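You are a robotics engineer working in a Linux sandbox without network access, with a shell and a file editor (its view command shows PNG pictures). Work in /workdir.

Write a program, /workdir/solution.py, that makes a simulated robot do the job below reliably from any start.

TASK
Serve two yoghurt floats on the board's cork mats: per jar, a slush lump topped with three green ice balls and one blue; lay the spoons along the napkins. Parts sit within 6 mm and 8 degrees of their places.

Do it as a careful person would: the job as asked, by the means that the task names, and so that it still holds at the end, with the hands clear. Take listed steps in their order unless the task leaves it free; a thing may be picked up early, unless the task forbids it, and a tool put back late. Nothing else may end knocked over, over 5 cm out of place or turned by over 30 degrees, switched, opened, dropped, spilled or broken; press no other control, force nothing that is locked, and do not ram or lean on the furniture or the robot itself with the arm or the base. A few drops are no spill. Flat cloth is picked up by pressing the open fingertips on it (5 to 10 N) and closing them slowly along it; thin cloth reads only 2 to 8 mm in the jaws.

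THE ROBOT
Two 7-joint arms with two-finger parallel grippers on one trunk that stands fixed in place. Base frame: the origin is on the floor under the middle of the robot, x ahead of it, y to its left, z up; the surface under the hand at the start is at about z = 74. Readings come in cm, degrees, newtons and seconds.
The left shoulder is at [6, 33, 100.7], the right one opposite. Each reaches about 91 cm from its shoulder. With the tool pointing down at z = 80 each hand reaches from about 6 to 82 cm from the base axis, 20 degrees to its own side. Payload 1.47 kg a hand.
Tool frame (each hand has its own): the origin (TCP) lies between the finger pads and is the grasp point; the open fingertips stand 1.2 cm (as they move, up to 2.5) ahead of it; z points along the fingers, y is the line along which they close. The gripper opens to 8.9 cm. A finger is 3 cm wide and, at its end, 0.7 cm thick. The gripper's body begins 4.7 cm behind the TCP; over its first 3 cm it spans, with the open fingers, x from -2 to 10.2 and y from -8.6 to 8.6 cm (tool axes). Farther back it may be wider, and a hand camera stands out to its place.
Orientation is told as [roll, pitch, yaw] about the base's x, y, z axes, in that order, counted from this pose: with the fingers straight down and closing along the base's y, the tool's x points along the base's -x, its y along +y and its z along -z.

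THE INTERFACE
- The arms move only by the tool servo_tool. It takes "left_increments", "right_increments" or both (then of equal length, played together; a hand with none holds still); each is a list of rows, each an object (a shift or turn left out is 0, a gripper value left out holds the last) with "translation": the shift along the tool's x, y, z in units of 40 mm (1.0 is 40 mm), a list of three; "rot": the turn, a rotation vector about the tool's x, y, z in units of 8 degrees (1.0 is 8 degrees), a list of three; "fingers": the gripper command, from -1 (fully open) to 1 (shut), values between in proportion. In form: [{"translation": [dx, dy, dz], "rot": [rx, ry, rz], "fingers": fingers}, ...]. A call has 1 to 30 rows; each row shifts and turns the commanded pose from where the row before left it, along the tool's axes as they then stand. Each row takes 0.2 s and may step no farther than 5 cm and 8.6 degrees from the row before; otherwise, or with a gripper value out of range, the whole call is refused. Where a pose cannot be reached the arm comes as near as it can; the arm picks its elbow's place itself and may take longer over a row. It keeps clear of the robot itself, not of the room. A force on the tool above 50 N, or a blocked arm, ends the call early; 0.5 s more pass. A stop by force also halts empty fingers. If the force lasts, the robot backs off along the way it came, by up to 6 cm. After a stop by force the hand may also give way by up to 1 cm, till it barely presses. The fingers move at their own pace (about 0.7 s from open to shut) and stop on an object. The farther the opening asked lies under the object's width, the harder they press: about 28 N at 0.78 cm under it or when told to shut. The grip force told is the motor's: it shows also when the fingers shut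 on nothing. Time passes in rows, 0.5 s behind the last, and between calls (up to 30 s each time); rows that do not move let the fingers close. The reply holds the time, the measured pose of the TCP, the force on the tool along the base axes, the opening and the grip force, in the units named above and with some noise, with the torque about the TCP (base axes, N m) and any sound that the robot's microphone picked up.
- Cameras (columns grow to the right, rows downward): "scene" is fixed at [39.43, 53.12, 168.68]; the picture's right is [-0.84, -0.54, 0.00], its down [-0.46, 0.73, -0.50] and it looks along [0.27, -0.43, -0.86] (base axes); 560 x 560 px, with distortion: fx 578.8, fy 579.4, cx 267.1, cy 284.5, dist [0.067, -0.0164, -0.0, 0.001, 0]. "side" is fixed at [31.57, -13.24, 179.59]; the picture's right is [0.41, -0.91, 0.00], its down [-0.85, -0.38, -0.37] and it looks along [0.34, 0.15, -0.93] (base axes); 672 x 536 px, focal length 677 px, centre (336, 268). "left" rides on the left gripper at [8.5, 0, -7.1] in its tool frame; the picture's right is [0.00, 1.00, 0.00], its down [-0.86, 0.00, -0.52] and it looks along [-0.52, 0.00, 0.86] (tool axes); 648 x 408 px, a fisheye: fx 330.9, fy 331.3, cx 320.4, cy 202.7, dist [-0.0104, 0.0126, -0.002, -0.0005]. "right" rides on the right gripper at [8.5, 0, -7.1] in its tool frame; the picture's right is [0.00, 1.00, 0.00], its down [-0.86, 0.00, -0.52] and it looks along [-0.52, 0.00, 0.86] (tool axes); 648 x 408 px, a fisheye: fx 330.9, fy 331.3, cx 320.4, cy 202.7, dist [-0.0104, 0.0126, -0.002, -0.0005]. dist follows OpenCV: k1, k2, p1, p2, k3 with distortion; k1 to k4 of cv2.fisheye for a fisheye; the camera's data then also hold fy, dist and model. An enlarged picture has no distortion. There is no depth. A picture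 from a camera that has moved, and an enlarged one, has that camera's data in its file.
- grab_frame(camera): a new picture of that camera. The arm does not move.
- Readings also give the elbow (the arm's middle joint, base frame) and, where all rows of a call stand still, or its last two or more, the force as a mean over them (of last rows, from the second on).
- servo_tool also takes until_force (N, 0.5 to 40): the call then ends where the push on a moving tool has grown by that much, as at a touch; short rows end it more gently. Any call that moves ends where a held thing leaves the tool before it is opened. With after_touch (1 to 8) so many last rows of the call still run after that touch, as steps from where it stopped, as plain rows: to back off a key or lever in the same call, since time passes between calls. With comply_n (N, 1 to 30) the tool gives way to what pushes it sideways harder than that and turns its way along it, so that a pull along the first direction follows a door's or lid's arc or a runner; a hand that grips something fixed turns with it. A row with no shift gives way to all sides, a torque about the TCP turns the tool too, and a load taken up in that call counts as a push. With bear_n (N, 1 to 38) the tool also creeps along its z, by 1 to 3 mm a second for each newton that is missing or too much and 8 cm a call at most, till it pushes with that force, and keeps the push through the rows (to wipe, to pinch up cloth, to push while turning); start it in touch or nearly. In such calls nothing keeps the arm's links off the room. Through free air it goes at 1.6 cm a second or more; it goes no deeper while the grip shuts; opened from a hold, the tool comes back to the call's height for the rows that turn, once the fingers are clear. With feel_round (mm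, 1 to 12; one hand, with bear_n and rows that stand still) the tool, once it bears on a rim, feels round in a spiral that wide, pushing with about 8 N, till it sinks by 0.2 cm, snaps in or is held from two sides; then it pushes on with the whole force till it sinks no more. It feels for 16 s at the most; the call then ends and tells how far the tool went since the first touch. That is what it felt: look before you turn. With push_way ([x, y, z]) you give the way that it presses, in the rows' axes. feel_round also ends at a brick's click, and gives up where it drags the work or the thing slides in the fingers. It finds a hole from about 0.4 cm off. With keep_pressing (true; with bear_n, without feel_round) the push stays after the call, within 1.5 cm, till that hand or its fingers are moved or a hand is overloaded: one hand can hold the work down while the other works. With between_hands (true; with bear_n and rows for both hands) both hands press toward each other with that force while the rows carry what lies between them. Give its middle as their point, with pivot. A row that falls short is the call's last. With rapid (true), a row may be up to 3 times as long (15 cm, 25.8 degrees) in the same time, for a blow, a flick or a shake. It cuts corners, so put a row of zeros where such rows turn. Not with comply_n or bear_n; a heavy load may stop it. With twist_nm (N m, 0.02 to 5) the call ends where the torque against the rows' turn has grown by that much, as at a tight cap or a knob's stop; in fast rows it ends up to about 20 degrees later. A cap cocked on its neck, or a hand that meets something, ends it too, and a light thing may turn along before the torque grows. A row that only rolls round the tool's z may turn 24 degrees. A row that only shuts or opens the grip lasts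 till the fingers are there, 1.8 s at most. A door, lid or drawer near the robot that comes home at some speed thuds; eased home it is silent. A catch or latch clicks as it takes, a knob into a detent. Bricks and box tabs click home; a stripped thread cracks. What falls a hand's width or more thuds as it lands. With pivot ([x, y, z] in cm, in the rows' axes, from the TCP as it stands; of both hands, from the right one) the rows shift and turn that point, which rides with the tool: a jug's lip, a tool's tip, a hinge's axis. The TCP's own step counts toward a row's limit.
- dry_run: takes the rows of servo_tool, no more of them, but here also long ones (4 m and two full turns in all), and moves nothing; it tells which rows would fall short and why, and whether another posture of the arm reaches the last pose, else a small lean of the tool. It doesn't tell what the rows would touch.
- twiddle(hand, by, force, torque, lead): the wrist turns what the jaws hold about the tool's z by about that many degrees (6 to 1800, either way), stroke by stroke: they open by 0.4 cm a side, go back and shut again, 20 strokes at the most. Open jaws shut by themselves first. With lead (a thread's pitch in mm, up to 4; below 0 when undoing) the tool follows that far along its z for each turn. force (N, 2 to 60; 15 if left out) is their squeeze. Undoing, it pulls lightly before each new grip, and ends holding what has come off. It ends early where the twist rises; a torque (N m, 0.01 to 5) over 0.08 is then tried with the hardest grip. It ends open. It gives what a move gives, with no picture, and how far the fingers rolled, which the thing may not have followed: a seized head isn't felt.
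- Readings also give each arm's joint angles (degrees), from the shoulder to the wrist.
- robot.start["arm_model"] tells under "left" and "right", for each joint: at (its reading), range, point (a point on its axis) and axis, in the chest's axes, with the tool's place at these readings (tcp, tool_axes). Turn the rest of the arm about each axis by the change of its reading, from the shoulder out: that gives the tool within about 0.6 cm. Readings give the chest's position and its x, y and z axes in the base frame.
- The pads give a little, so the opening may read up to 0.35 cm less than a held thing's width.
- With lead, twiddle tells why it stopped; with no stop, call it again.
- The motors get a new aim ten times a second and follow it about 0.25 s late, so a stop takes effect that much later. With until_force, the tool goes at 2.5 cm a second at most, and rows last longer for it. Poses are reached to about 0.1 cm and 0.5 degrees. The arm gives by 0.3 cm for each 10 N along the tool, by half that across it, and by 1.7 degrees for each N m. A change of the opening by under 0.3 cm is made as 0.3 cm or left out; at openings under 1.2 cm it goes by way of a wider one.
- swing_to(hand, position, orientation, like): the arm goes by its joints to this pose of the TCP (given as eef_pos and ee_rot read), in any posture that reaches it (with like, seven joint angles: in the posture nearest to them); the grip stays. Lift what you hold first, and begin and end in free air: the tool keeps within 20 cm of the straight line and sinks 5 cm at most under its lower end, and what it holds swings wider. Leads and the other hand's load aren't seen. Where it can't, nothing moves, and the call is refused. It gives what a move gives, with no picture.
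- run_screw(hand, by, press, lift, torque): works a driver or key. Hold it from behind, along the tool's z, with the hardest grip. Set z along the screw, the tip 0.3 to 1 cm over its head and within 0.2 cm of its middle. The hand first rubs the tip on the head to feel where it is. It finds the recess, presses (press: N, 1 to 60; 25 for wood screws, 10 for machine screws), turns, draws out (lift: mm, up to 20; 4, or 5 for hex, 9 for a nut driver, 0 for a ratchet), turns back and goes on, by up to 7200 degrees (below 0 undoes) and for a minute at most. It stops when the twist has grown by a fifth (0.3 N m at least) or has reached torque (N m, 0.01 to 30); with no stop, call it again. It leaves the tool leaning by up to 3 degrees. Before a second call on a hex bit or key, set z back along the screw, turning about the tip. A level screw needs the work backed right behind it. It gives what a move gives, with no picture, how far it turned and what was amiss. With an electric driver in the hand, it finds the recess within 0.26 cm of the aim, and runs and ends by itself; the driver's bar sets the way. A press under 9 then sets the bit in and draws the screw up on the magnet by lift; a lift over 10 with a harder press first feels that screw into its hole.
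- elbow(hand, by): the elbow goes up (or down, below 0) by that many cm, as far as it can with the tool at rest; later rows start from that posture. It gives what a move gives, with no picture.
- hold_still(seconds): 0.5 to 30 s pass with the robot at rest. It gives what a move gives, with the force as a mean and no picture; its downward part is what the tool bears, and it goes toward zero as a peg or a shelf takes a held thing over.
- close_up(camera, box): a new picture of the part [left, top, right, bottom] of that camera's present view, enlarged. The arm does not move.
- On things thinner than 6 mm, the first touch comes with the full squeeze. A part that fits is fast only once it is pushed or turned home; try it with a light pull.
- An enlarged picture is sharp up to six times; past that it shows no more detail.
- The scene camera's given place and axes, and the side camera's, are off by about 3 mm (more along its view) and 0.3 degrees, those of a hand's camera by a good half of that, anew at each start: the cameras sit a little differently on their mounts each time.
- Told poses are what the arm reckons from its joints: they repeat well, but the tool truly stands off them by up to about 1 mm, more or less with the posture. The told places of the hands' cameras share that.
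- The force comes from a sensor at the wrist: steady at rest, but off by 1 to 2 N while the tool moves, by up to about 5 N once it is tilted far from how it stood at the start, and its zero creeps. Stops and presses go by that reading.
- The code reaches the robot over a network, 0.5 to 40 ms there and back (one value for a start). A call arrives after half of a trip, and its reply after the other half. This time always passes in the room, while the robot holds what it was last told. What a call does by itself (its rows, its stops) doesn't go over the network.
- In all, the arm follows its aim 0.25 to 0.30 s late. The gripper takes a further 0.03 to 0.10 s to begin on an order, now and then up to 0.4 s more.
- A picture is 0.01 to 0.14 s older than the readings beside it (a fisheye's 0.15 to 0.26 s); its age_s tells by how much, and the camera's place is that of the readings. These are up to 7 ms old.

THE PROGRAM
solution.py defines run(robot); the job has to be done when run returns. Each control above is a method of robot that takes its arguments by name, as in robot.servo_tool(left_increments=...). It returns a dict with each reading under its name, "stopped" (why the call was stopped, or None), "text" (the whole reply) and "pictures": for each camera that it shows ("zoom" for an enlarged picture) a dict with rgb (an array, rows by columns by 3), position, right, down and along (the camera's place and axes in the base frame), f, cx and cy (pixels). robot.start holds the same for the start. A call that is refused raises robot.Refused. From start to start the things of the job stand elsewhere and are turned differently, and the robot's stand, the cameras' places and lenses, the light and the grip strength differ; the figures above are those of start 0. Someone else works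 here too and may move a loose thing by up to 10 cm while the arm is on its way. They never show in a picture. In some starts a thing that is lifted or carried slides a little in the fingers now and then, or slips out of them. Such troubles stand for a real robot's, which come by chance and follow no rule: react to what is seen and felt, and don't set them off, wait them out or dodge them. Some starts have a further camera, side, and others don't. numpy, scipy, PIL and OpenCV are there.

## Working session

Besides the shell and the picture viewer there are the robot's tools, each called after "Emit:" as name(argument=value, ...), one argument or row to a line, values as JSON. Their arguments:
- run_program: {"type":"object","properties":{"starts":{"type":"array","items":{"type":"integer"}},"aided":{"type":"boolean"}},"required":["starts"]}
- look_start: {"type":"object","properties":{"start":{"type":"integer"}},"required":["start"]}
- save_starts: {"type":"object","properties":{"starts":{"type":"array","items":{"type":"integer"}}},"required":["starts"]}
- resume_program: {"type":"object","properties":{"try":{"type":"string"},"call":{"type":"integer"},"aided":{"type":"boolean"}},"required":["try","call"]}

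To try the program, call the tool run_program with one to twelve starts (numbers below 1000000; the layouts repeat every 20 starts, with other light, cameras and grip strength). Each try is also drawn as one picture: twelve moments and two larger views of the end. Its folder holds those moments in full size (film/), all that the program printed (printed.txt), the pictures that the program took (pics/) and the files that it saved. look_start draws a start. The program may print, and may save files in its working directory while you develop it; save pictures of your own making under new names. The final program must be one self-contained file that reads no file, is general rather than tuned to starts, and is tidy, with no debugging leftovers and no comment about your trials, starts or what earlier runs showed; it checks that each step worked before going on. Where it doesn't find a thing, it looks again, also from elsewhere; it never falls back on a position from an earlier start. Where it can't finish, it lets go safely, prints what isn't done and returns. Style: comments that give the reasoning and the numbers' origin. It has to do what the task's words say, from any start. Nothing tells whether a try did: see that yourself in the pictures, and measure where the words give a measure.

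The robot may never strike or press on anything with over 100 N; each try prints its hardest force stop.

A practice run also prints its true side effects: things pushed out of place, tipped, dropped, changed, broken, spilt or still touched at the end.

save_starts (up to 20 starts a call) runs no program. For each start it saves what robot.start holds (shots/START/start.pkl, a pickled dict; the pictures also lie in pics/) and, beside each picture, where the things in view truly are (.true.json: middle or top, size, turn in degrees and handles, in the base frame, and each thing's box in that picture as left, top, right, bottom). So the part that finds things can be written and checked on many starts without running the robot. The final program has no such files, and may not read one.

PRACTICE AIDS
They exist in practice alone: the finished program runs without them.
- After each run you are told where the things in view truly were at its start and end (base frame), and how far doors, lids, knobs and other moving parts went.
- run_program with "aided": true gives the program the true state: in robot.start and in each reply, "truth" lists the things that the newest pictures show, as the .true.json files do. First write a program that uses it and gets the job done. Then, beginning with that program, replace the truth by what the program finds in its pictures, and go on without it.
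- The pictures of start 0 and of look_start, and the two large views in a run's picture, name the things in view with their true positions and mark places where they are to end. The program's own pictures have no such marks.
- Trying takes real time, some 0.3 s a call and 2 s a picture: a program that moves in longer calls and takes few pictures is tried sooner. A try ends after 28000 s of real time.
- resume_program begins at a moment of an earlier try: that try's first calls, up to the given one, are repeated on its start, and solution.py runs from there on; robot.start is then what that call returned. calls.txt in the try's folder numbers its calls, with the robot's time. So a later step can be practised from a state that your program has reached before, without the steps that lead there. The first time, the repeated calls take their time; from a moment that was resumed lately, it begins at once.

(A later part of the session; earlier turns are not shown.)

```bash
cd /workdir; for s in 0 2; do echo == $s; grep -E "aim|stock|stroke|touch|servo" runs/016_start$s/notes.txt | sed 's/^\[[0-9]* t[0-9]*\]//; s/  */ /g; s/\[ /[/g; s/ \]/]/g' | awk '/stock/{n=split($0,a,"] "); print "   ", a[n-1]"]", a[n]; next}{print}' | cut -c1-120 ; done
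```

```text
== 0
 aim [0.02 -0.01 5.06] [0. 0.] []
     stock [0.68 -0.54] off 0.87
 stroke [-30.8 24.] [-0.63 0.5] -0.03 1.3 2.1 [-0.9 0.5 3.2]
     stock [-0.04 -0.04] off 0.06
 aim [0.02 0.02 4.9] [0. 0.] []
     stock [-0.85 0.33] off 0.91
 stroke [-20.3 8.] [0.75 -0.29] 0.0 0.8 1.7 [-1.5 0.8 2.6]
     stock [-0.11 0.05] off 0.12
 aim [-1.24 0.99 5.78] [-1.25 1.] []
    [-1.18 1.04] off 0.02 0.16
 stroke [-9.3 8.] [-0.8 0.54] -0.17 0.4 0.4 [0.3 -0.3 0.7]
    [-1.5 1.2] off 0.04 0.19
 aim [1.21 -1.07 5.96] [1.23 -1.02] [3.5]
    [1.17 -0.95] off 0.01 0.22 0.22
 stroke [80.71 16.] [0.6 -0.52] -0.14 0.5 0.9 [-0.7 -0.2 0.3]
    [1.54 -1.22] off 0.04 0.11 0.24
 stroke [140.7 -8.] [-0.33 0.26] -0.06 0.7 0.5 [0. -0.4 0.6]
    [1.53 -1.24] off 0.05 0.19 0.24
 aim [-1.15 -1.3 5.79] [-1.08 -1.29] [2.53, 2.61]
    [-1.13 -1.28] off 0.02 0.24 0.2 0.06
 aim [1.03 1.37 5.91] [1.02 1.33] [2.55, 2.58, 3.43]
    [0.61 0.61] off 0.03 0.45 0.5 0.1 0.88
 stroke [-54.31 32.] [0.45 0.66] -0.12 0.8 1.5 [0.4 0.1 0.9]
    [0.82 0.9] off 0.07 0.47 0.49 0.1 0.51
 stroke [-54.33 32.] [0.44 0.67] -0.1 0.6 1.2 [0.6 0.3 1.3]
    [1.04 1.25] off 0.07 0.43 0.46 0.1 0.11
 stroke [80.67 24.] [0.27 0.89] -0.13 0.3 0.6 [-0.3 -0.2 0.1]
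    [1.04 1.26] off 0.01 0.38 0.16 0.1 0.1
 stroke [140.7 -8.] [0.76 0.06] -0.06 0.7 1.1 [0.1 -0.2 0.5]
    [1.04 1.26] off 0.02 0.04 0.12 0.08 0.09
 aim [-1.23 1.03 5.85] [-1.25 1.] []
    [-1.2 1.06] off 0.12 0.14
 stroke [-20.29 8.] [-0.75 0.51] -0.11 0.9 0.8 [-0.9 0. 0.6]
    [-1.45 1.3] off 0.07 0.23
 aim [1.21 -1.02 5.66] [1.23 -1.02] [3.57]
    [1.29 -1.03] off 0.12 0.24 0.09
 aim [-1.18 -1.25 5.66] [-1.2 -1.23] [2.55, 2.48]
    [-1.14 -1.29] off 0.14 0.26 0.12 0.05
 aim [1.01 1.43 5.38] [0.96 1.47] [2.53, 2.44, 3.46]
    [1.3 0.62] off 0.08 0.27 0.61 0.26 0.74
 stroke [-80.31 32.] [-0.39 1.42] -0.19 -1.4 -0.6 [-1.2 1.1 -1.]
    [1.12 1.32] off 0.13 0.34 0.58 0.29 0.02
 stroke [-65.23 8.] [-0.26 0.62] -0.1 -0.2 0.3 [-0.8 0. 0.5]
    [1.11 1.3] off 0.17 0.2 0.55 0.23 0.03
== 2
 aim [0.01 -0.01 5.11] [0. 0.] []
     stock [0.46 -0.21] off 0.51
 stroke [-23.73 16.] [-0.46 0.21] -0.03 0.6 1.8 [0.1 0.3 2.7]
     stock [-0.02 -0.01] off 0.02
 aim [0.03 -0.02 4.63] [0. 0.] []
     stock [0.79 0.45] off 0.91
 stroke [14.97 0.] [-0.7 -0.39] -0.02 0.7 1.8 [1. 0.6 2.6]
     stock [0.05 0.17] off 0.18
 aim [-1.11 -1.18 6.05] [-1.1 -1.16] []
    [-1.14 -1.2] off 0.02 0.08
 stroke [21.27 24.] [-0.54 -0.6] -0.1 1.0 1.1 [-0.6 0.5 0.4]
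    [-1.28 -1.43] off 0.14 0.2
 aim [1.16 1.13 6.21] [1.08 1.18] [3.66]
    [1.13 1.17] off 0.01 0.25 0.1
 aim [1.11 -1.35 5.91] [1.14 -1.34] [2.45, 2.48]
    [0.86 -1.77] off 0.04 0.37 2.87 0.71
 stroke [-23.73 16.] [1.58 0.23] -0.09 0.1 1.1 [-0.3 0.8 -0.5]
    [0.83 -1.71] off 0.05 0.33 2.29 0.68
 stroke [-53.78 16.] [1.59 0.16] -0.19 0.6 0.5 [0.1 0.4 1.]
    [0.83 -1.7] off 0.05 0.33 1.48 0.67
 stroke [-68.76 24.] [1.58 0.22] -0.14 0.7 1.1 [-0.3 0.7 0.5]
    [0.82 -1.78] off 0.04 0.32 0.74 0.74
 stroke [-68.72 24.] [0.8 0.08] -0.11 0.2 0.3 [-0.3 0.4 0.2]
    [0.79 -1.76] off 0.04 0.32 0.29 0.74
 aim [-1.43 1.14 6.01] [-1.42 1.12] [2.42, 2.43, 3.66]
    [-0.3 1.88] off 0.05 0.78 0.89 0.44 1.19
 stroke [-68.74 24.] [-1.3 -0.94] -0.06 0.2 0.6 [-0.2 0.3 0.3]
    [-0.98 1.5] off 0.01 0.46 0.87 0.42 0.42
 stroke [21.27 24.] [-0.35 -0.85] -0.18 0.4 1.3 [-0.4 0.6 1.2]
    [-0.98 1.51] off 0.07 0.1 0.84 0.47 0.43
 stroke [-38.77 16.] [-0.57 -0.65] -0.09 0.0 0.4 [0.1 0.5 0.9]
    [-1.31 1.24] off 0.05 0.04 0.82 0.36 0.07
 aim [-1.08 -1.19 5.63] [-1.1 -1.16] []
    [-1.2 -1.23] off 0.11 0.03
 stroke [32.6 0.] [-0.41 -0.53] -0.15 0.2 0.1 [0.3 0.4 0.3]
    [-1.35 -1.46] off 0.11 0.26
 aim [1.1 1.17 5.56] [1.08 1.18] [3.57]
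    [1.19 1.25] off 0.13 0.25 0.01
 stroke [32.58 -8.] [0.43 0.48] -0.15 0.2 0.8 [-0.4 0.1 1.3]
    [1.4 1.42] off 0.1 0.12 0.26
 stroke [32.61 0.] [-0.3 -0.28] -0.07 0.1 0.5 [0.1 0.4 -0.1]
    [1.36 1.38] off 0.08 0.23 0.22
 aim [1.18 -1.1 5.46] [1.2 -1.12] [2.58, 2.56]
    [1.2 -1.09] off 0.11 0.25 0.22 0.11
 aim [-1.2 1.1 5.21] [-1.2 1.14] [2.54, 2.59, 3.26]
    [-1.56 0.6] off 0.11 0.46 0.57 0.38 0.66
 stroke [-27.41 8.] [0.59 1.18] -0.13 -0.3 0.4 [0.1 0.5 0.]
    [-1.27 1.24] off 0.2 0.4 0.46 0.32 0.06
 stroke [17.52 -8.] [0.45 0.81] -0.17 0.5 0.5 [-0.3 0.7 1.4]
    [-1.26 1.15] off 0.12 0.45 0.08 0.38 0.04
 stroke [47.57 8.] [-0.11 0.9] -0.08 -0.4 -0.2 [0.3 0.4 -0.3]
    [-1.26 1.22] off 0.12 0.08 0.04 0.29 0.04
```

```bash
cd /workdir && cat build.sh && wc -l src/*.py && cat src/a_head.py src/b_arm.py
```

```text
#!/bin/sh
# build.sh -> final file; build.sh dev -> with logging wrapper.  lib.py is always the plain library
cd /workdir; cat src/[a-z]_*.py > dev/lib.py; cp dev/lib.py solution.py
[ "$1" = dev ] && cat dev/wrap.py >> solution.py
python3 -c "import ast;ast.parse(open('solution.py').read())"
  106 src/a_head.py
  209 src/b_arm.py
  254 src/c_view.py
  218 src/d_find.py
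  336 src/e_plan.py
  485 src/f_job.py
 1608 total
"""Serve two yoghurt floats as the instruction card on the table shows them.

Order: jars onto the cork mats, a slush lump into each, four ice balls onto each lump, spoons
onto the napkins.  Everything is found with the two hand cameras.  Lengths are in cm, angles in
degrees, forces in N; a place is [x, y, z, yaw] of a thing's middle in the base frame.
"""
import itertools
from dataclasses import dataclass

import cv2
import numpy as np
from scipy import ndimage, optimize
from scipy.spatial.transform import Rotation

# ---------------------------------------------------------------------------------------------
# The things, with their sizes as measured in rectified pictures.

TABLE = 74.0                  # height of the table top
BALLS = ("green", "blue")
RADIUS = {"jar": 4.05, "lump": 2.48, "green": 1.2, "blue": 1.2, "spoon": 7.1}
HALF = {"jar": 4.6, "lump": 1.3, "green": 1.2, "blue": 1.2, "spoon": 0.5}    # half the height
RIM, MOUTH = 3.2, 3.08        # radius of a jar's rim: its middle and its inside
LUMP_IN_JAR = 0.1             # a lump's middle rests this far above its jar's middle
# A spoon's own axes: u across it, v toward its bowl.  Boxes are (u0, u1, v0, v1).
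HANDLE = (-0.52, 0.52, -7.1, 1.65)
BOWL = (-1.25, 1.25, 3.5, 6.9)
# The board's own axes: u along it toward the napkin at its end, v across; its place is its top.
BOARD = (-16.0, 16.0, -7.0, 7.0)
BOARD_TOP = TABLE + 1.7
MATS, MAT_RADIUS, MAT_DEPTH = (-11.0, 5.0), 3.45, 0.5
NAPKINS = [(u - 2.0, u + 2.0, -6.4, 6.4) for u in (-3.0, 13.0)]
# The card's plan view shows the balls in a square round the jar's axis, blue toward +u and -v.
TOPPING = (("green", 45.0), ("green", -135.0), ("green", 135.0), ("blue", -45.0))
TOPPING_RADIUS = 1.73         # four 2.4 cm balls that all but touch
AT_WALL = 2.05                # a ball this far from the jar's axis lies against the glass
# The card stands on a foot 42 wide and leans back; its place is the middle of that foot, with
# u pointing behind it.
CARD_HALF, CARD_HEIGHT, CARD_LEAN = 21.0, 26.0, 28.0


@dataclass(eq=False)
class Thing:
    kind: str
    place: np.ndarray
    served: bool = False


def unit(degrees):
    """Level direction(s) as 3-vectors."""
    a = np.radians(degrees)
    return np.stack([np.cos(a), np.sin(a), 0.0 * a], -1)


def wrap(degrees):
    return (degrees + 180.0) % 360.0 - 180.0


def apart(a, b):
    """Level distance between two places."""
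    return float(np.hypot(a[0] - b[0], a[1] - b[1]))


def axes_of(place):
    return np.array([unit(place[3]), unit(place[3] + 90.0), [0.0, 0.0, 1.0]])


def to_room(place, points):
    return place[:3] + np.asarray(points) @ axes_of(place)


def to_own(place, points):
    return (np.asarray(points) - place[:3]) @ axes_of(place).T


def outside(box, u, v):
    """Distance of (u, v) from a box, below zero within it."""
    du, dv = np.maximum(box[0] - u, u - box[1]), np.maximum(box[2] - v, v - box[3])
    return corner(du, dv)


def over_box(place, box, points):
    """The same for points of the room and a box in the own axes of a place."""
    own = to_own(place, points)
    return outside(box, own[..., 0], own[..., 1])


def corner(a, b):
    """Signed distance from a corner, given the signed distances from its two faces."""
    return np.hypot(np.maximum(a, 0.0), np.maximum(b, 0.0)) + np.minimum(np.maximum(a, b), 0.0)


def block(xs, ys, zs, step=0.8):
    """Points along the twelve edges of a box."""
    lines = [np.linspace(a, b, 2 + int(abs(b - a) / step)) for a, b in (xs, ys, zs)]
    points = np.array(list(itertools.product(*lines)))
    on_face = (points == points.min(0)) | (points == points.max(0))
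    return points[on_face.sum(1) >= 2]


def skin(kind):
    """Points on a thing's surface, in its own axes."""
    if kind == "spoon":
        return np.vstack([block(box[:2], box[2:], (-0.5, 0.5)) for box in (HANDLE, BOWL)])
    ring = RADIUS[kind] * unit(np.arange(0.0, 360.0, 15.0))
    return np.vstack([ring * size + [0.0, 0.0, height * HALF[kind]]
                      for size, height in ((0.75, -1.0), (1.0, -0.5), (1.0, 0.4), (0.83, 1.0))])


# ---------------------------------------------------------------------------------------------
# Arms.  A pose is [x, y, z, heading, tilt, roll]: the heading is the way the hand's camera
# stands out from the tool, the tilt swings the fingers toward that heading about their closing
# line (which so stays level), and the roll tips the closing line.

HANDS = ("left", "right")
SIDE = {"left": 1.0, "right": -1.0}
OPEN = 8.9                    # widest opening of the jaws
PAD = 1.55                    # half the width of a finger pad


def tool_axes(pose):
    """The tool's x, y, z axes as matrix columns, for one pose or an array of poses."""
    pose = np.asarray(pose, float)
    angles = np.stack([pose[..., 5], -pose[..., 4], pose[..., 3]], -1).reshape(-1, 3)
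    turned = Rotation.from_euler("xyz", angles, degrees=True).as_matrix()
    return turned.reshape(pose.shape[:-1] + (3, 3)) * [1.0, -1.0, -1.0]


def pose_with(point, in_tool, heading, tilt, roll=0.0):
    """The pose that brings the tool-frame point in_tool to the given point of the room."""
    pose = np.array([0.0, 0.0, 0.0, heading, tilt, roll])
    pose[:3] = point - tool_axes(pose) @ in_tool
    return pose


def shifted(pose, by):
    return pose + np.r_[by, 0.0, 0.0, 0.0]


def backed_to(pose, z):
    """The pose drawn back along the fingers until the TCP is at least at height z."""
    along = tool_axes(pose)[:, 2]
    return shifted(pose, along * max(z - pose[2], 0.0) / along[2])


def tip(gap):
    """How far the fingertips stand ahead of the TCP: they swing on 5.5 cm links, from 1.2 cm
    when fully open to 2.5 cm when nearly shut."""
    return np.sqrt(5.5 ** 2 - (gap / 2 - 0.9) ** 2) - 3.0


def gripper(gap):
    """The gripper's convex parts as clouds of tool-frame points, from the fingertips back."""
    g, t = gap / 2, tip(gap)
    knee = np.array([0.0, np.interp(gap, (1.0, 7.7), (5.6, 8.3)),
                     -np.interp(gap, (1.0, 5.0, 7.7), (4.0, 5.0, 6.2))])
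    link = block((-0.7, 0.7), (g + 1.0, g + 3.0), (t - 5.5, t - 6.5))
    finger = [block((-PAD, PAD), (g, g + 0.7), (t, t - 3.8)),
              block((-0.75, 0.75), (g + 0.7, g + 1.35), (t - 0.85, t - 4.2)),
              block((-1.4, 1.4), (g, g + 1.7), (t - 3.6, t - 5.4)),
              np.vstack([link, knee + block((-0.7, 0.7), (-0.8, 0.0), (0.0, -1.0))])]
    body = [block((-2.3, 2.3), (-5.2, 5.2), (-4.7, -9.0), 1.6),
            block((-5.6, 3.7), (-4.3, 4.3), (-8.3, -15.5), 2.5),
            block((7.5, 11.1), (-1.6, 1.6), (-6.6, -9.9), 1.2)]       # the camera
    return finger + [part * [1.0, -1.0, 1.0] for part in finger] + body


class Arm:
    """One arm: what it can reach, and moves between poses."""

    def __init__(self, link, hand):
        self.link, self.hand = link, hand
        model = link.robot.start["arm_model"][hand]
        joints = np.array(model["point"]) + link.reading["chest position"]
        self.shoulder = joints[0]
        upper, fore = (np.linalg.norm(joints[a] - joints[b]) for a, b in ((3, 0), (4, 3)))
        self.span = upper + fore
        # The wrist's middle lies behind the TCP and off the tool's axis, to any side.
        along = np.array(model["tool_axes"][2])
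        wrist = np.array(model["tcp"]) - model["point"][4]
        self.wrist_back = wrist @ along
        self.wrist_side = np.linalg.norm(wrist - self.wrist_back * along)
        self.aim = None
        self.sync()

    def bearing(self, point):
        """Direction from the shoulder to the point(s): the heading with the last joint midway."""
        d = np.asarray(point)[..., :2] - self.shoulder[:2]
        return np.degrees(np.arctan2(d[..., 1], d[..., 0]))

    def read(self, name):
        return self.link.reading[f"{self.hand}_{name}"]

    @property
    def gap(self):
        return self.read("finger_gap")

    def measured(self):
        """The pose as read, its heading counted through as the last joint stands."""
        roll, pitch, yaw = self.read("ee_rot")
        place = np.array(self.read("eef_pos"))
        if self.aim is None:
            near = self.bearing(place) + SIDE[self.hand] * self.read("joint angles")[6]
        else:
            near = self.aim[3]
        return np.r_[place, near + wrap(yaw + 180.0 - near), pitch, -roll]

    def sync(self):
        """Go on from the measured pose, so that small offsets never add up."""
        self.aim = self.measured()

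    def slack(self, poses):
        """Reach to spare (cm) at each pose; below zero it is out of the arm's range."""
        poses = np.asarray(poses)
        along = tool_axes(poses)[..., 2]
        flange = poses[..., :3] - self.wrist_back * along
        d = flange - self.shoulder
        axial = (d * along).sum(-1)
        radial = np.linalg.norm(d - axial[..., None] * along, axis=-1)
        stretch = np.hypot(axial, radial - self.wrist_side)
        # The last joint ends at 175 degrees; 25 are kept for the elbow's own swing.
        twist = 150.0 - np.abs(poses[..., 3] - self.bearing(flange))
        # Near the shoulder the elbow folds up and the first joint would have to whip round.
        folded = np.minimum(stretch - 22.0, np.hypot(d[..., 0], d[..., 1]) - 17.0)
        return np.minimum(np.minimum(self.span - 0.8 - stretch, folded), twist / 5.0)

    def rows(self, poses, gap=None):
        """Servo rows that lead through the poses, each in the axes of the one before."""
        rows, last = [], self.aim
        for pose in poses:
            axes = tool_axes(last)
            turn = Rotation.from_matrix(axes.T @ tool_axes(pose)).as_rotvec(degrees=True)
            rows.append({"translation": (axes.T @ (pose[:3] - last[:3]) / 4.0).tolist(),
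                         "rot": (turn / 8.0).tolist()})
            last = pose
        if gap is not None:
            rows[0]["fingers"] = float(np.clip(1.0 - 2.0 * gap / OPEN, -1.0, 1.0))
        return rows

    def steps(self, way, step):
        """The waypoints cut into rows of at most step cm and 8 degrees, eased at each end."""
        poses, last = [], self.aim
        for goal in way:
            d = goal - last
            length = max(np.linalg.norm(d[:3]) / step, np.abs(d[3:]).sum() / 8.0)
            if length > 1e-3:
                count = np.arange(1.0, np.ceil(length) + 3)
                speed = np.minimum(np.minimum(count, count[::-1]) / 3.0, 1.0)
                poses += [last + d * s for s in np.cumsum(speed) / speed.sum()]
            last = goal
        return poses or [last]

    def play(self, poses, gap=None, **options):
        """Run the poses as rows; returns why that was stopped, or None."""
        for first in range(0, len(poses), 30):
            part = poses[first:first + 30]
            stopped = self.link.servo({self.hand: self.rows(part, gap)}, **options)
            self.aim = part[-1]
            if stopped:
                self.sync()
                return stopped
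        return None

    def move(self, *way, step=4.0, gap=None):
        return self.play(self.steps(way, step), gap)

    def feel(self, goal, force, step):
        """Move in a line until the push grows by force; returns True if something was met."""
        count = max(1, int(np.ceil(np.linalg.norm(goal[:3] - self.aim[:3]) / step)))
        poses = np.linspace(self.aim, goal, count + 1)[1:]
        return self.play(list(poses), until_force=force) is not None

    def grip(self, gap):
        """Set the opening; the still rows behind it cover the gripper's late start."""
        self.play([self.aim] * 3, gap)

    def settle(self):
        """Let the arm come to rest: it follows 0.3 s late and pictures are up to 0.3 s old."""
        self.link.reading = self.link.robot.hold_still(seconds=0.5)
        self.sync()

    def trim(self, pose):
        """Come to rest at the pose more exactly than one move does, which misses by 0.1 cm."""
        self.settle()
        for _ in range(3):
            if apart(self.aim, pose) > 0.04:
                self.play([pose])
                self.settle()


class Link:
    """The robot's controls, with the newest readings."""

    def __init__(self, robot):
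        self.robot, self.reading = robot, robot.start

    def servo(self, rows, **options):
        named = {f"{hand}_increments": r for hand, r in rows.items()}
        self.reading = self.robot.servo_tool(**named, **options)
        return self.reading["stopped"]

    def together(self, goals):
        """Move both arms at once, each in a line to its goal pose."""
        ways = {arm: arm.steps([goal], 4.0) for arm, goal in goals.items()}
        count = max(len(way) for way in ways.values())
        ways = {arm: way + way[-1:] * (count - len(way)) for arm, way in ways.items()}
        for first in range(0, count, 30):
            parts = {arm: way[first:first + 30] for arm, way in ways.items()}
            stopped = self.servo({arm.hand: arm.rows(part) for arm, part in parts.items()})
            for arm, part in parts.items():
                arm.aim = part[-1]
                if stopped:
                    arm.sync()
            if stopped:
                return stopped
        return None
```

```bash
cd /workdir && cat src/e_plan.py
```

```text
# ---------------------------------------------------------------------------------------------
# What stands on the table, and the choice of hand, hold and way.

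TRAVEL = 90.0                 # TCP height at which the hand and a held lump clear a served jar
ABOVE_RIM = 0.2               # the fingers don't fit into a jar with a load: they stop this high
BETWEEN_FORKS = -2.8          # v of the one place where a spoon on its rest can be taken
LOW_TOP, REST_TOP = TABLE + 0.9, TABLE + 2.5
HEADINGS = np.arange(0.0, 360.0, 15.0)


@dataclass
class Jaws:
    """Openings for one kind of thing.  Ice and slush dent when they are squeezed by more than
    about 0.2 cm, however little force the motor tells, so they are held by opening, not by force."""
    wide: float               # on the way down to it
    asked: float              # to hold it
    holding: tuple            # what the opening reads with it in the grip
    loose: float              # to let it go


JAWS = {"jar": Jaws(OPEN, 0.0, (7.1, 8.3), OPEN), "lump": Jaws(6.6, 4.72, (4.4, 5.2), 5.6),
        "green": Jaws(4.0, 2.25, (2.0, 2.6), 3.0), "spoon": Jaws(2.6, 0.0, (0.5, 1.4), 2.2)}
JAWS["blue"] = JAWS["green"]


@dataclass
class Goal:
    place: np.ndarray
    jar: Thing = None         # the jar that the thing goes into, if any


@dataclass
class Hold:
    """How the hand stands to a thing."""
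    middle: np.ndarray        # the thing's middle in the tool frame
    heading: float            # for a spoon, counted from the spoon's yaw
    tilt: float
    roll: float
    cost: float
    family: tuple             # a thing taken by one hold can be put down by any of its family


def holds(kind):
    """The holds for a kind of thing.  Tilting adds reach, about 4 cm for each 10 degrees."""
    end = tip(np.mean(JAWS[kind].holding))
    found = []

    def add(on_thing, in_tool, headings, tilt, roll, cost, family):
        axes = tool_axes([0.0, 0.0, 0.0, headings[0], tilt, roll])
        middle = np.array(in_tool) - np.array(on_thing) @ axes
        found.extend(Hold(middle, heading, tilt, roll, cost, family) for heading in headings)

    for tilt in np.arange(-24.0, 49.0, 8.0) if kind == "spoon" else np.arange(0.0, 41.0, 8.0):
        sin, cos = np.sin(np.radians(tilt)), np.cos(np.radians(tilt))
        cost = (tilt / 24.0) ** 2
        if kind == "jar":
            # As near the belly as the rim allows: there is room for 5.55 cm behind the tips.
            below_rim = min(5.1, (5.55 - 3.33 * sin) / cos)
            add((0, 0, HALF[kind] - below_rim), (0, 0, end), HEADINGS, tilt, 0.0, 2 * cost, tilt)
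        elif kind == "lump":
            # By its upper half, so that it hangs well into the jar's mouth before it is let go.
            add((0, 0, 0.5 * PAD * sin - 0.1), (0, 0, end), HEADINGS, tilt, 0.0, 2 * cost, tilt)
        elif kind in BALLS:
            # The pads' lowest corners go 0.95 below its middle, or less if it lies in a hollow.
            for low, extra in ((0.95, 0.0), (0.55, 1.5)):
                depth = min(0.8, (low - PAD * (1.0 - sin) * sin) / cos)
                if depth > 0.3:
                    add((0, 0, 0), (-PAD * sin, 0, end - depth), HEADINGS, tilt, 0.0,
                        cost + extra, None)
        else:
            # By the handle, the pads' lowest corners 0.2 above its underside.  Beside a jar the
            # gripper is too wide, so it has to stand or lean toward one end of the spoon.
            for v, heading, roll in itertools.product((BETWEEN_FORKS, -5.4, -0.2), (90.0, 270.0),
                                                      (0.0, -10.0, 10.0)):
                add((0, v, PAD * abs(sin) - 0.3 + 0.01 * abs(roll)), (0, 0, end), [heading], tilt,
                    roll, 0.5 * cost + 0.15 * abs(roll) + 0.3 * abs(v - BETWEEN_FORKS),
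                    (v, heading, tilt, roll))
    return found


class Room:
    """What is known to stand on the table."""

    def __init__(self):
        self.things, self.board, self.card = [], None, None
        self.area = None          # the map's cells in which things can lie
        self.clutter = {}         # the distance from other things, by their height

    def loose(self, kind):
        return [thing for thing in self.things if thing.kind == kind and not thing.served]

    def map_clutter(self, views, bare):
        """Whatever is neither bare table nor known is the dish or the mould, both 0.9 high, or
        the spoons' wooden rest, whose forks are 2.5 high."""
        taken = ~bare & self.area & (over_box(self.board, BOARD, level(TABLE)) > 1.5)
        for thing in self.things:
            distance = np.hypot(MAP_X - thing.place[0], MAP_Y - thing.place[1])
            if thing.kind == "jar":
                taken &= distance > 7.5           # seen from the side it hides that much table
            elif thing.kind in BALLS and taken[(distance > 2.2) & (distance < 3.0)].mean() < 0.5:
                taken &= distance > 2.2
        wood = taken & (top_view(views, "red", TABLE) > 0.25)
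        self.clutter = {}
        for top, region in ((LOW_TOP, ndimage.binary_closing(taken, iterations=4)),
                            (REST_TOP, wood)):
            region = ndimage.binary_opening(region, np.ones((6, 6)))
            if region.any():
                self.clutter[top] = CELL * (ndimage.distance_transform_edt(~region) - 1.0)

    def resting(self, kind, place):
        """The place with the height that a thing has when it lies there."""
        def within(top, point):
            return top in self.clutter and self.clutter[top][cells(point)] < 0.0

        point = to_room(place, [0.0, BETWEEN_FORKS if kind == "spoon" else 0.0, 0.0])
        if over_box(self.board, BOARD, point) < 0.0:
            on_mat = min(apart(to_own(self.board, point), (u, 0.0)) for u in MATS) < (
                2.3 if kind in BALLS else 0.8 if kind == "jar" else 0.0)
            floor = BOARD_TOP - MAT_DEPTH * on_mat
        elif kind == "spoon" and within(REST_TOP, point):
            floor = TABLE + 1.6
        else:                                     # the dish's floor and the mould's hollows
            floor = TABLE + 0.45 * (kind != "jar" and within(LOW_TOP, point))
        return np.r_[place[:2], floor + HALF[kind], place[3]]

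    def on_rest(self, kind, place):
        return (kind == "spoon" and place[2] > TABLE + 1.3
                and over_box(self.board, BOARD, place[:3]) > 0.0)

    def clearance(self, points, skip=()):
        """The distance of each point from all but the things (or clutter heights) to skip.
        Heights are known better than outlines, so room above a flat thing counts five times."""
        def over(top):
            return 5.0 * (points[..., 2] - top)

        def own(place):
            return np.moveaxis(to_own(place, points), -1, 0)

        room = corner(over_box(self.board, BOARD, points), over(BOARD_TOP))
        if TABLE not in skip:
            room = np.minimum(room, over(TABLE))
        for top, distance in self.clutter.items():
            if top not in skip:
                room = np.minimum(room, corner(distance[cells(points)], over(top)))
        if self.card is not None:
            u, v, z = own(self.card)
            lean = np.radians(CARD_LEAN)
            before = corner(z * np.sin(lean) - u * np.cos(lean), np.abs(v) - CARD_HALF)
            room = np.minimum(room, corner(before, z - CARD_HEIGHT))
        low, high = points.reshape(-1, 3).min(0) - 12.0, points.reshape(-1, 3).max(0) + 12.0
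        for thing in self.things:
            if thing in skip or (thing.place[:3] < low).any() or (thing.place[:3] > high).any():
                continue
            u, v, z = own(thing.place)
            if thing.kind == "spoon":
                beside = np.minimum(outside(HANDLE, u, v), outside(BOWL, u, v))
            elif thing.kind == "jar":
                beside = np.hypot(u, v) - np.interp(z, (-0.6, 4.6), (RADIUS["jar"], RIM + 0.15))
            else:
                beside = np.hypot(u, v) - RADIUS[thing.kind]
            room = np.minimum(room, corner(beside, 2.0 * (z - HALF[thing.kind])))
        return room

    def room_at(self, poses, cloud, skip=()):
        """The least clearance of a cloud of tool-frame points at each pose."""
        points = poses[:, None, :3] + np.einsum("nij,pj->npi", tool_axes(poses), cloud)
        return self.clearance(points, skip).min(1)


def pose_for(arm, kind, hold, goal, middle=None):
    """The pose in which the hand takes or lets go a thing at the goal."""
    heading = hold.heading + (goal.place[3] if kind == "spoon" else 0.0)
    bearing = arm.bearing(goal.place)
    pose = pose_with(goal.place[:3], hold.middle if middle is None else middle,
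                     bearing + wrap(heading - bearing), hold.tilt, hold.roll)
    if goal.jar is not None:
        corner_of_pad = tool_axes(pose) @ [-PAD, 0.0, tip(JAWS[kind].asked)]
        pose[2] = goal.jar.place[2] + HALF["jar"] + ABOVE_RIM - corner_of_pad[2]
    return pose


def raised(pose, z=TRAVEL):
    return shifted(pose, [0.0, 0.0, max(z - pose[2], 0.0)])


def rate(room, arm, poses, cloud, skip=()):
    """How well each pose suits the arm: 0 at best, -inf if it is out of reach or has no room.
    All obstacles stand on the table, so the way straight down to a free pose is free."""
    slack = np.minimum(arm.slack(poses), arm.slack([raised(pose) for pose in poses]))
    clear = np.zeros(len(poses))
    if (slack > 0.0).any():
        clear[slack > 0.0] = room.room_at(poses[slack > 0.0], cloud, skip)
    twist = np.abs(poses[:, 3] - arm.bearing(poses))
    score = -(2.0 * np.maximum(1.5 - clear, 0.0) ** 2 + 0.5 * np.maximum(2.0 - slack, 0.0)
              + (twist / 150.0) ** 2)
    return np.where(clear > 0.15, score, -np.inf)


def ranked(room, arm, thing, goal, choices, middle=None):
    """The best (score, hold) of each family for the thing at the goal."""
    jaws = JAWS[thing.kind]
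    skip = [thing] + [other for other in room.things if goal.jar and other.served]
    if room.on_rest(thing.kind, goal.place):
        choices = [hold for hold in choices if hold.family[0] == BETWEEN_FORKS]
        skip.append(REST_TOP)
    poses = np.array([pose_for(arm, thing.kind, hold, goal, middle) for hold in choices])
    cloud = np.vstack(gripper(jaws.wide) + gripper(np.mean(jaws.holding))[0:8:4])
    scores = rate(room, arm, poses, cloud, skip)
    best = {}
    for score, hold in zip(scores - [hold.cost for hold in choices], choices):
        if score > best.get(hold.family, (-np.inf,))[0]:
            best[hold.family] = score, hold
    return best


@dataclass
class Plan:
    score: float
    arm: Arm
    thing: Thing
    hold: Hold
    goal: Goal


def plan_move(room, arms, things, goal):
    """The best way to bring one of the things to the goal.  If no hand can do it well in one go,
    the plan ends at a free spot of the table from which it can be taken anew."""
    kind = things[0].kind
    choices = holds(kind)

    def options(thing, at):
        return [ranked(room, arm, thing, at, choices) for arm in arms]

    def join(thing, first, last, at):
        plans = [Plan(score + put[family][0], arm, thing, hold, at)
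                 for arm, take, put in zip(arms, first, last)
                 for family, (score, hold) in take.items() if family in put]
        return max(plans, key=lambda plan: plan.score, default=Plan(-np.inf, None, thing, None, at))

    takes = {thing: options(thing, Goal(thing.place)) for thing in things}
    puts = options(things[0], goal)
    best = max((join(thing, takes[thing], puts, goal) for thing in things),
               key=lambda plan: plan.score)
    detour = 8.0              # what a second handling costs, in the units of the scores
    if best.score < -detour:
        thing = max(things, key=lambda thing: max(
            [score for take in takes[thing] for score, _ in take.values()], default=-np.inf))
        for spot in itertools.islice(free_spots(room, thing, goal), 60 if kind == "spoon" else 8):
            there = options(thing, spot)
            first = join(thing, takes[thing], there, spot)
            first.score += join(thing, there, puts, goal).score - detour
            best = max(best, first, key=lambda plan: plan.score)
    return best if np.isfinite(best.score) else None


def free_spots(room, thing, goal):
    """Bare spots where both hands reach, on which the thing can be set down for a moment."""
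    points = np.array(list(itertools.product(np.arange(32.0, 70.0, 3.0), np.arange(-24.0, 25.0, 3.0),
                                             [TABLE])))
    spare = room.clearance(points, (TABLE, thing)) - RADIUS[thing.kind]
    spare[~room.area[cells(points)]] = 0.0
    merit = np.minimum(spare, 3.5) - 0.05 * np.hypot(points[:, 0] - 45.0, 2.0 * points[:, 1])
    for k in np.argsort(-merit):
        if spare[k] > 1.0:
            for yaw in np.arange(0.0, 360.0, 30.0) if thing.kind == "spoon" else [0.0]:
                yield Goal(np.r_[points[k, :2], TABLE + HALF[thing.kind], yaw])


def drop_point(goal, balls):
    """The goal moved by a little, so that a ball falling there passes the rim and the other
    balls by as much as it can: a graze would send it across the jar."""
    offsets = np.array(list(itertools.product(np.arange(-0.3, 0.31, 0.02), repeat=2)))
    points, radius = goal.place[:2] + offsets, RADIUS["green"]
    spare = [MOUTH - 0.05 - radius - np.linalg.norm(points - goal.jar.place[:2], axis=1)]
    spare += [np.linalg.norm(points - ball.place[:2], axis=1) - 2.0 * radius for ball in balls]
    best = np.argmax(np.min(spare, 0).clip(max=0.22) - 0.1 * np.linalg.norm(offsets, axis=1))
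    return Goal(np.r_[points[best], goal.place[2:]], goal.jar)


def plan_stroke(arm, jar, thing, others, by):
    """First and last pose of a stroke that shifts a thing within a jar, with the shut fingertips
    resting on its top; None if the fingers don't fit.  A lump is dragged along, while a ball rolls
    and so goes half as far as the fingers."""
    cloud, rolls = np.vstack(gripper(0.0)[:8]), thing.kind in BALLS
    top = thing.place[:3] + [0.0, 0.0, HALF[thing.kind]]
    # Upright fingers can touch with any part of their end, tilted ones with its lower edge.
    touches = [(0.0, x) for x in (-1.2, -0.6, 0.0, 0.6, 1.2)]
    touches += [(tilt, -PAD * np.sign(tilt)) for tilt in (-16.0, -8.0, 8.0, 16.0, 24.0, 32.0)]
    best = -np.inf, None
    for turn, (tilt, x), off in itertools.product(np.arange(-135.0, 136.0, 15.0), touches,
                                                  (0.0, -0.3, 0.3) if rolls else (0.0, -0.5, -1.0)):
        heading = arm.bearing(jar.place) + turn
        axes = tool_axes([0.0, 0.0, 0.0, heading, tilt, 0.0])
        if rolls:
            first = pose_with(top - by / 2, [x, off, tip(0.0)], heading, tilt)
            cost = 0.2 * abs(x) + 2.0 * max(abs(off) + abs(by @ axes[:, 1]) / 2 - 0.4, 0.0)
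        else:                     # a drag beside its middle would turn the lump
            first = pose_with(top + off * unit(heading), [x, 0.0, tip(0.0)], heading, tilt)
            cost = 0.2 * abs(x) + abs(off) * (0.3 + abs(by @ axes[:, 1]))
        poses = np.array([first, shifted(first, by * (2.0 if rolls else 1.0))])
        points = (poses[:, None, :3] + cloud @ axes.T).reshape(-1, 3)
        low = points[points[:, 2] < jar.place[2] + HALF["jar"] + 0.5]
        spare = [MOUTH - np.hypot(*(low - jar.place[:3]).T[:2]).max()]
        spare += [2.0 * (np.linalg.norm(points - ball.place[:3], axis=1).min() - RADIUS[ball.kind])
                  for ball in others]
        score = (5.0 * min(*spare, 0.45) - cost - (tilt / 20.0) ** 2
                 - abs(heading - arm.aim[3]) / 180.0)
        if min(spare) > 0.12 and score > best[0] and arm.slack([first, raised(first)]).min() > 0.0:
            best = score, poses
    return best[1]


def route(room, arm, goal, cloud, heights, skip=()):
    """Waypoints to a pose: up, across and down, as low and as straight as there is room for."""
    start = arm.aim
    across = unit(np.degrees(np.arctan2(*(goal - start)[1::-1])) + 90.0)
    ways = sorted(itertools.product(heights, (0.0, -8.0, 8.0, -15.0, 15.0, -24.0, 24.0),
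                                    (0.5, 0.25, 0.75)),
                  key=lambda way: way[0] + 0.12 * abs(way[1]))
    best = -np.inf, None
    for height, aside, part in ways:
        first, last = raised(start, height), raised(goal, height)
        middle = shifted(first + part * (last - first), aside * across)
        poses = np.vstack([np.linspace(a, b, 3 + int(np.abs(b - a).max() / 2.0))
                           for a, b in ((first, middle), (middle, last))])
        room_left = room.room_at(poses, cloud, skip)
        # Where the way begins or ends in a tight place, it need not be roomier than that.
        margin = min(room_left.min() - min(1.5, room_left[0], room_left[-1]) + 0.2,
                     arm.slack(poses).min() + 0.8)
        if margin > best[0]:
            best = margin, [first, middle, last, goal] if aside else [first, last, goal]
        if margin > 0.0:
            break
    return best[1]
```

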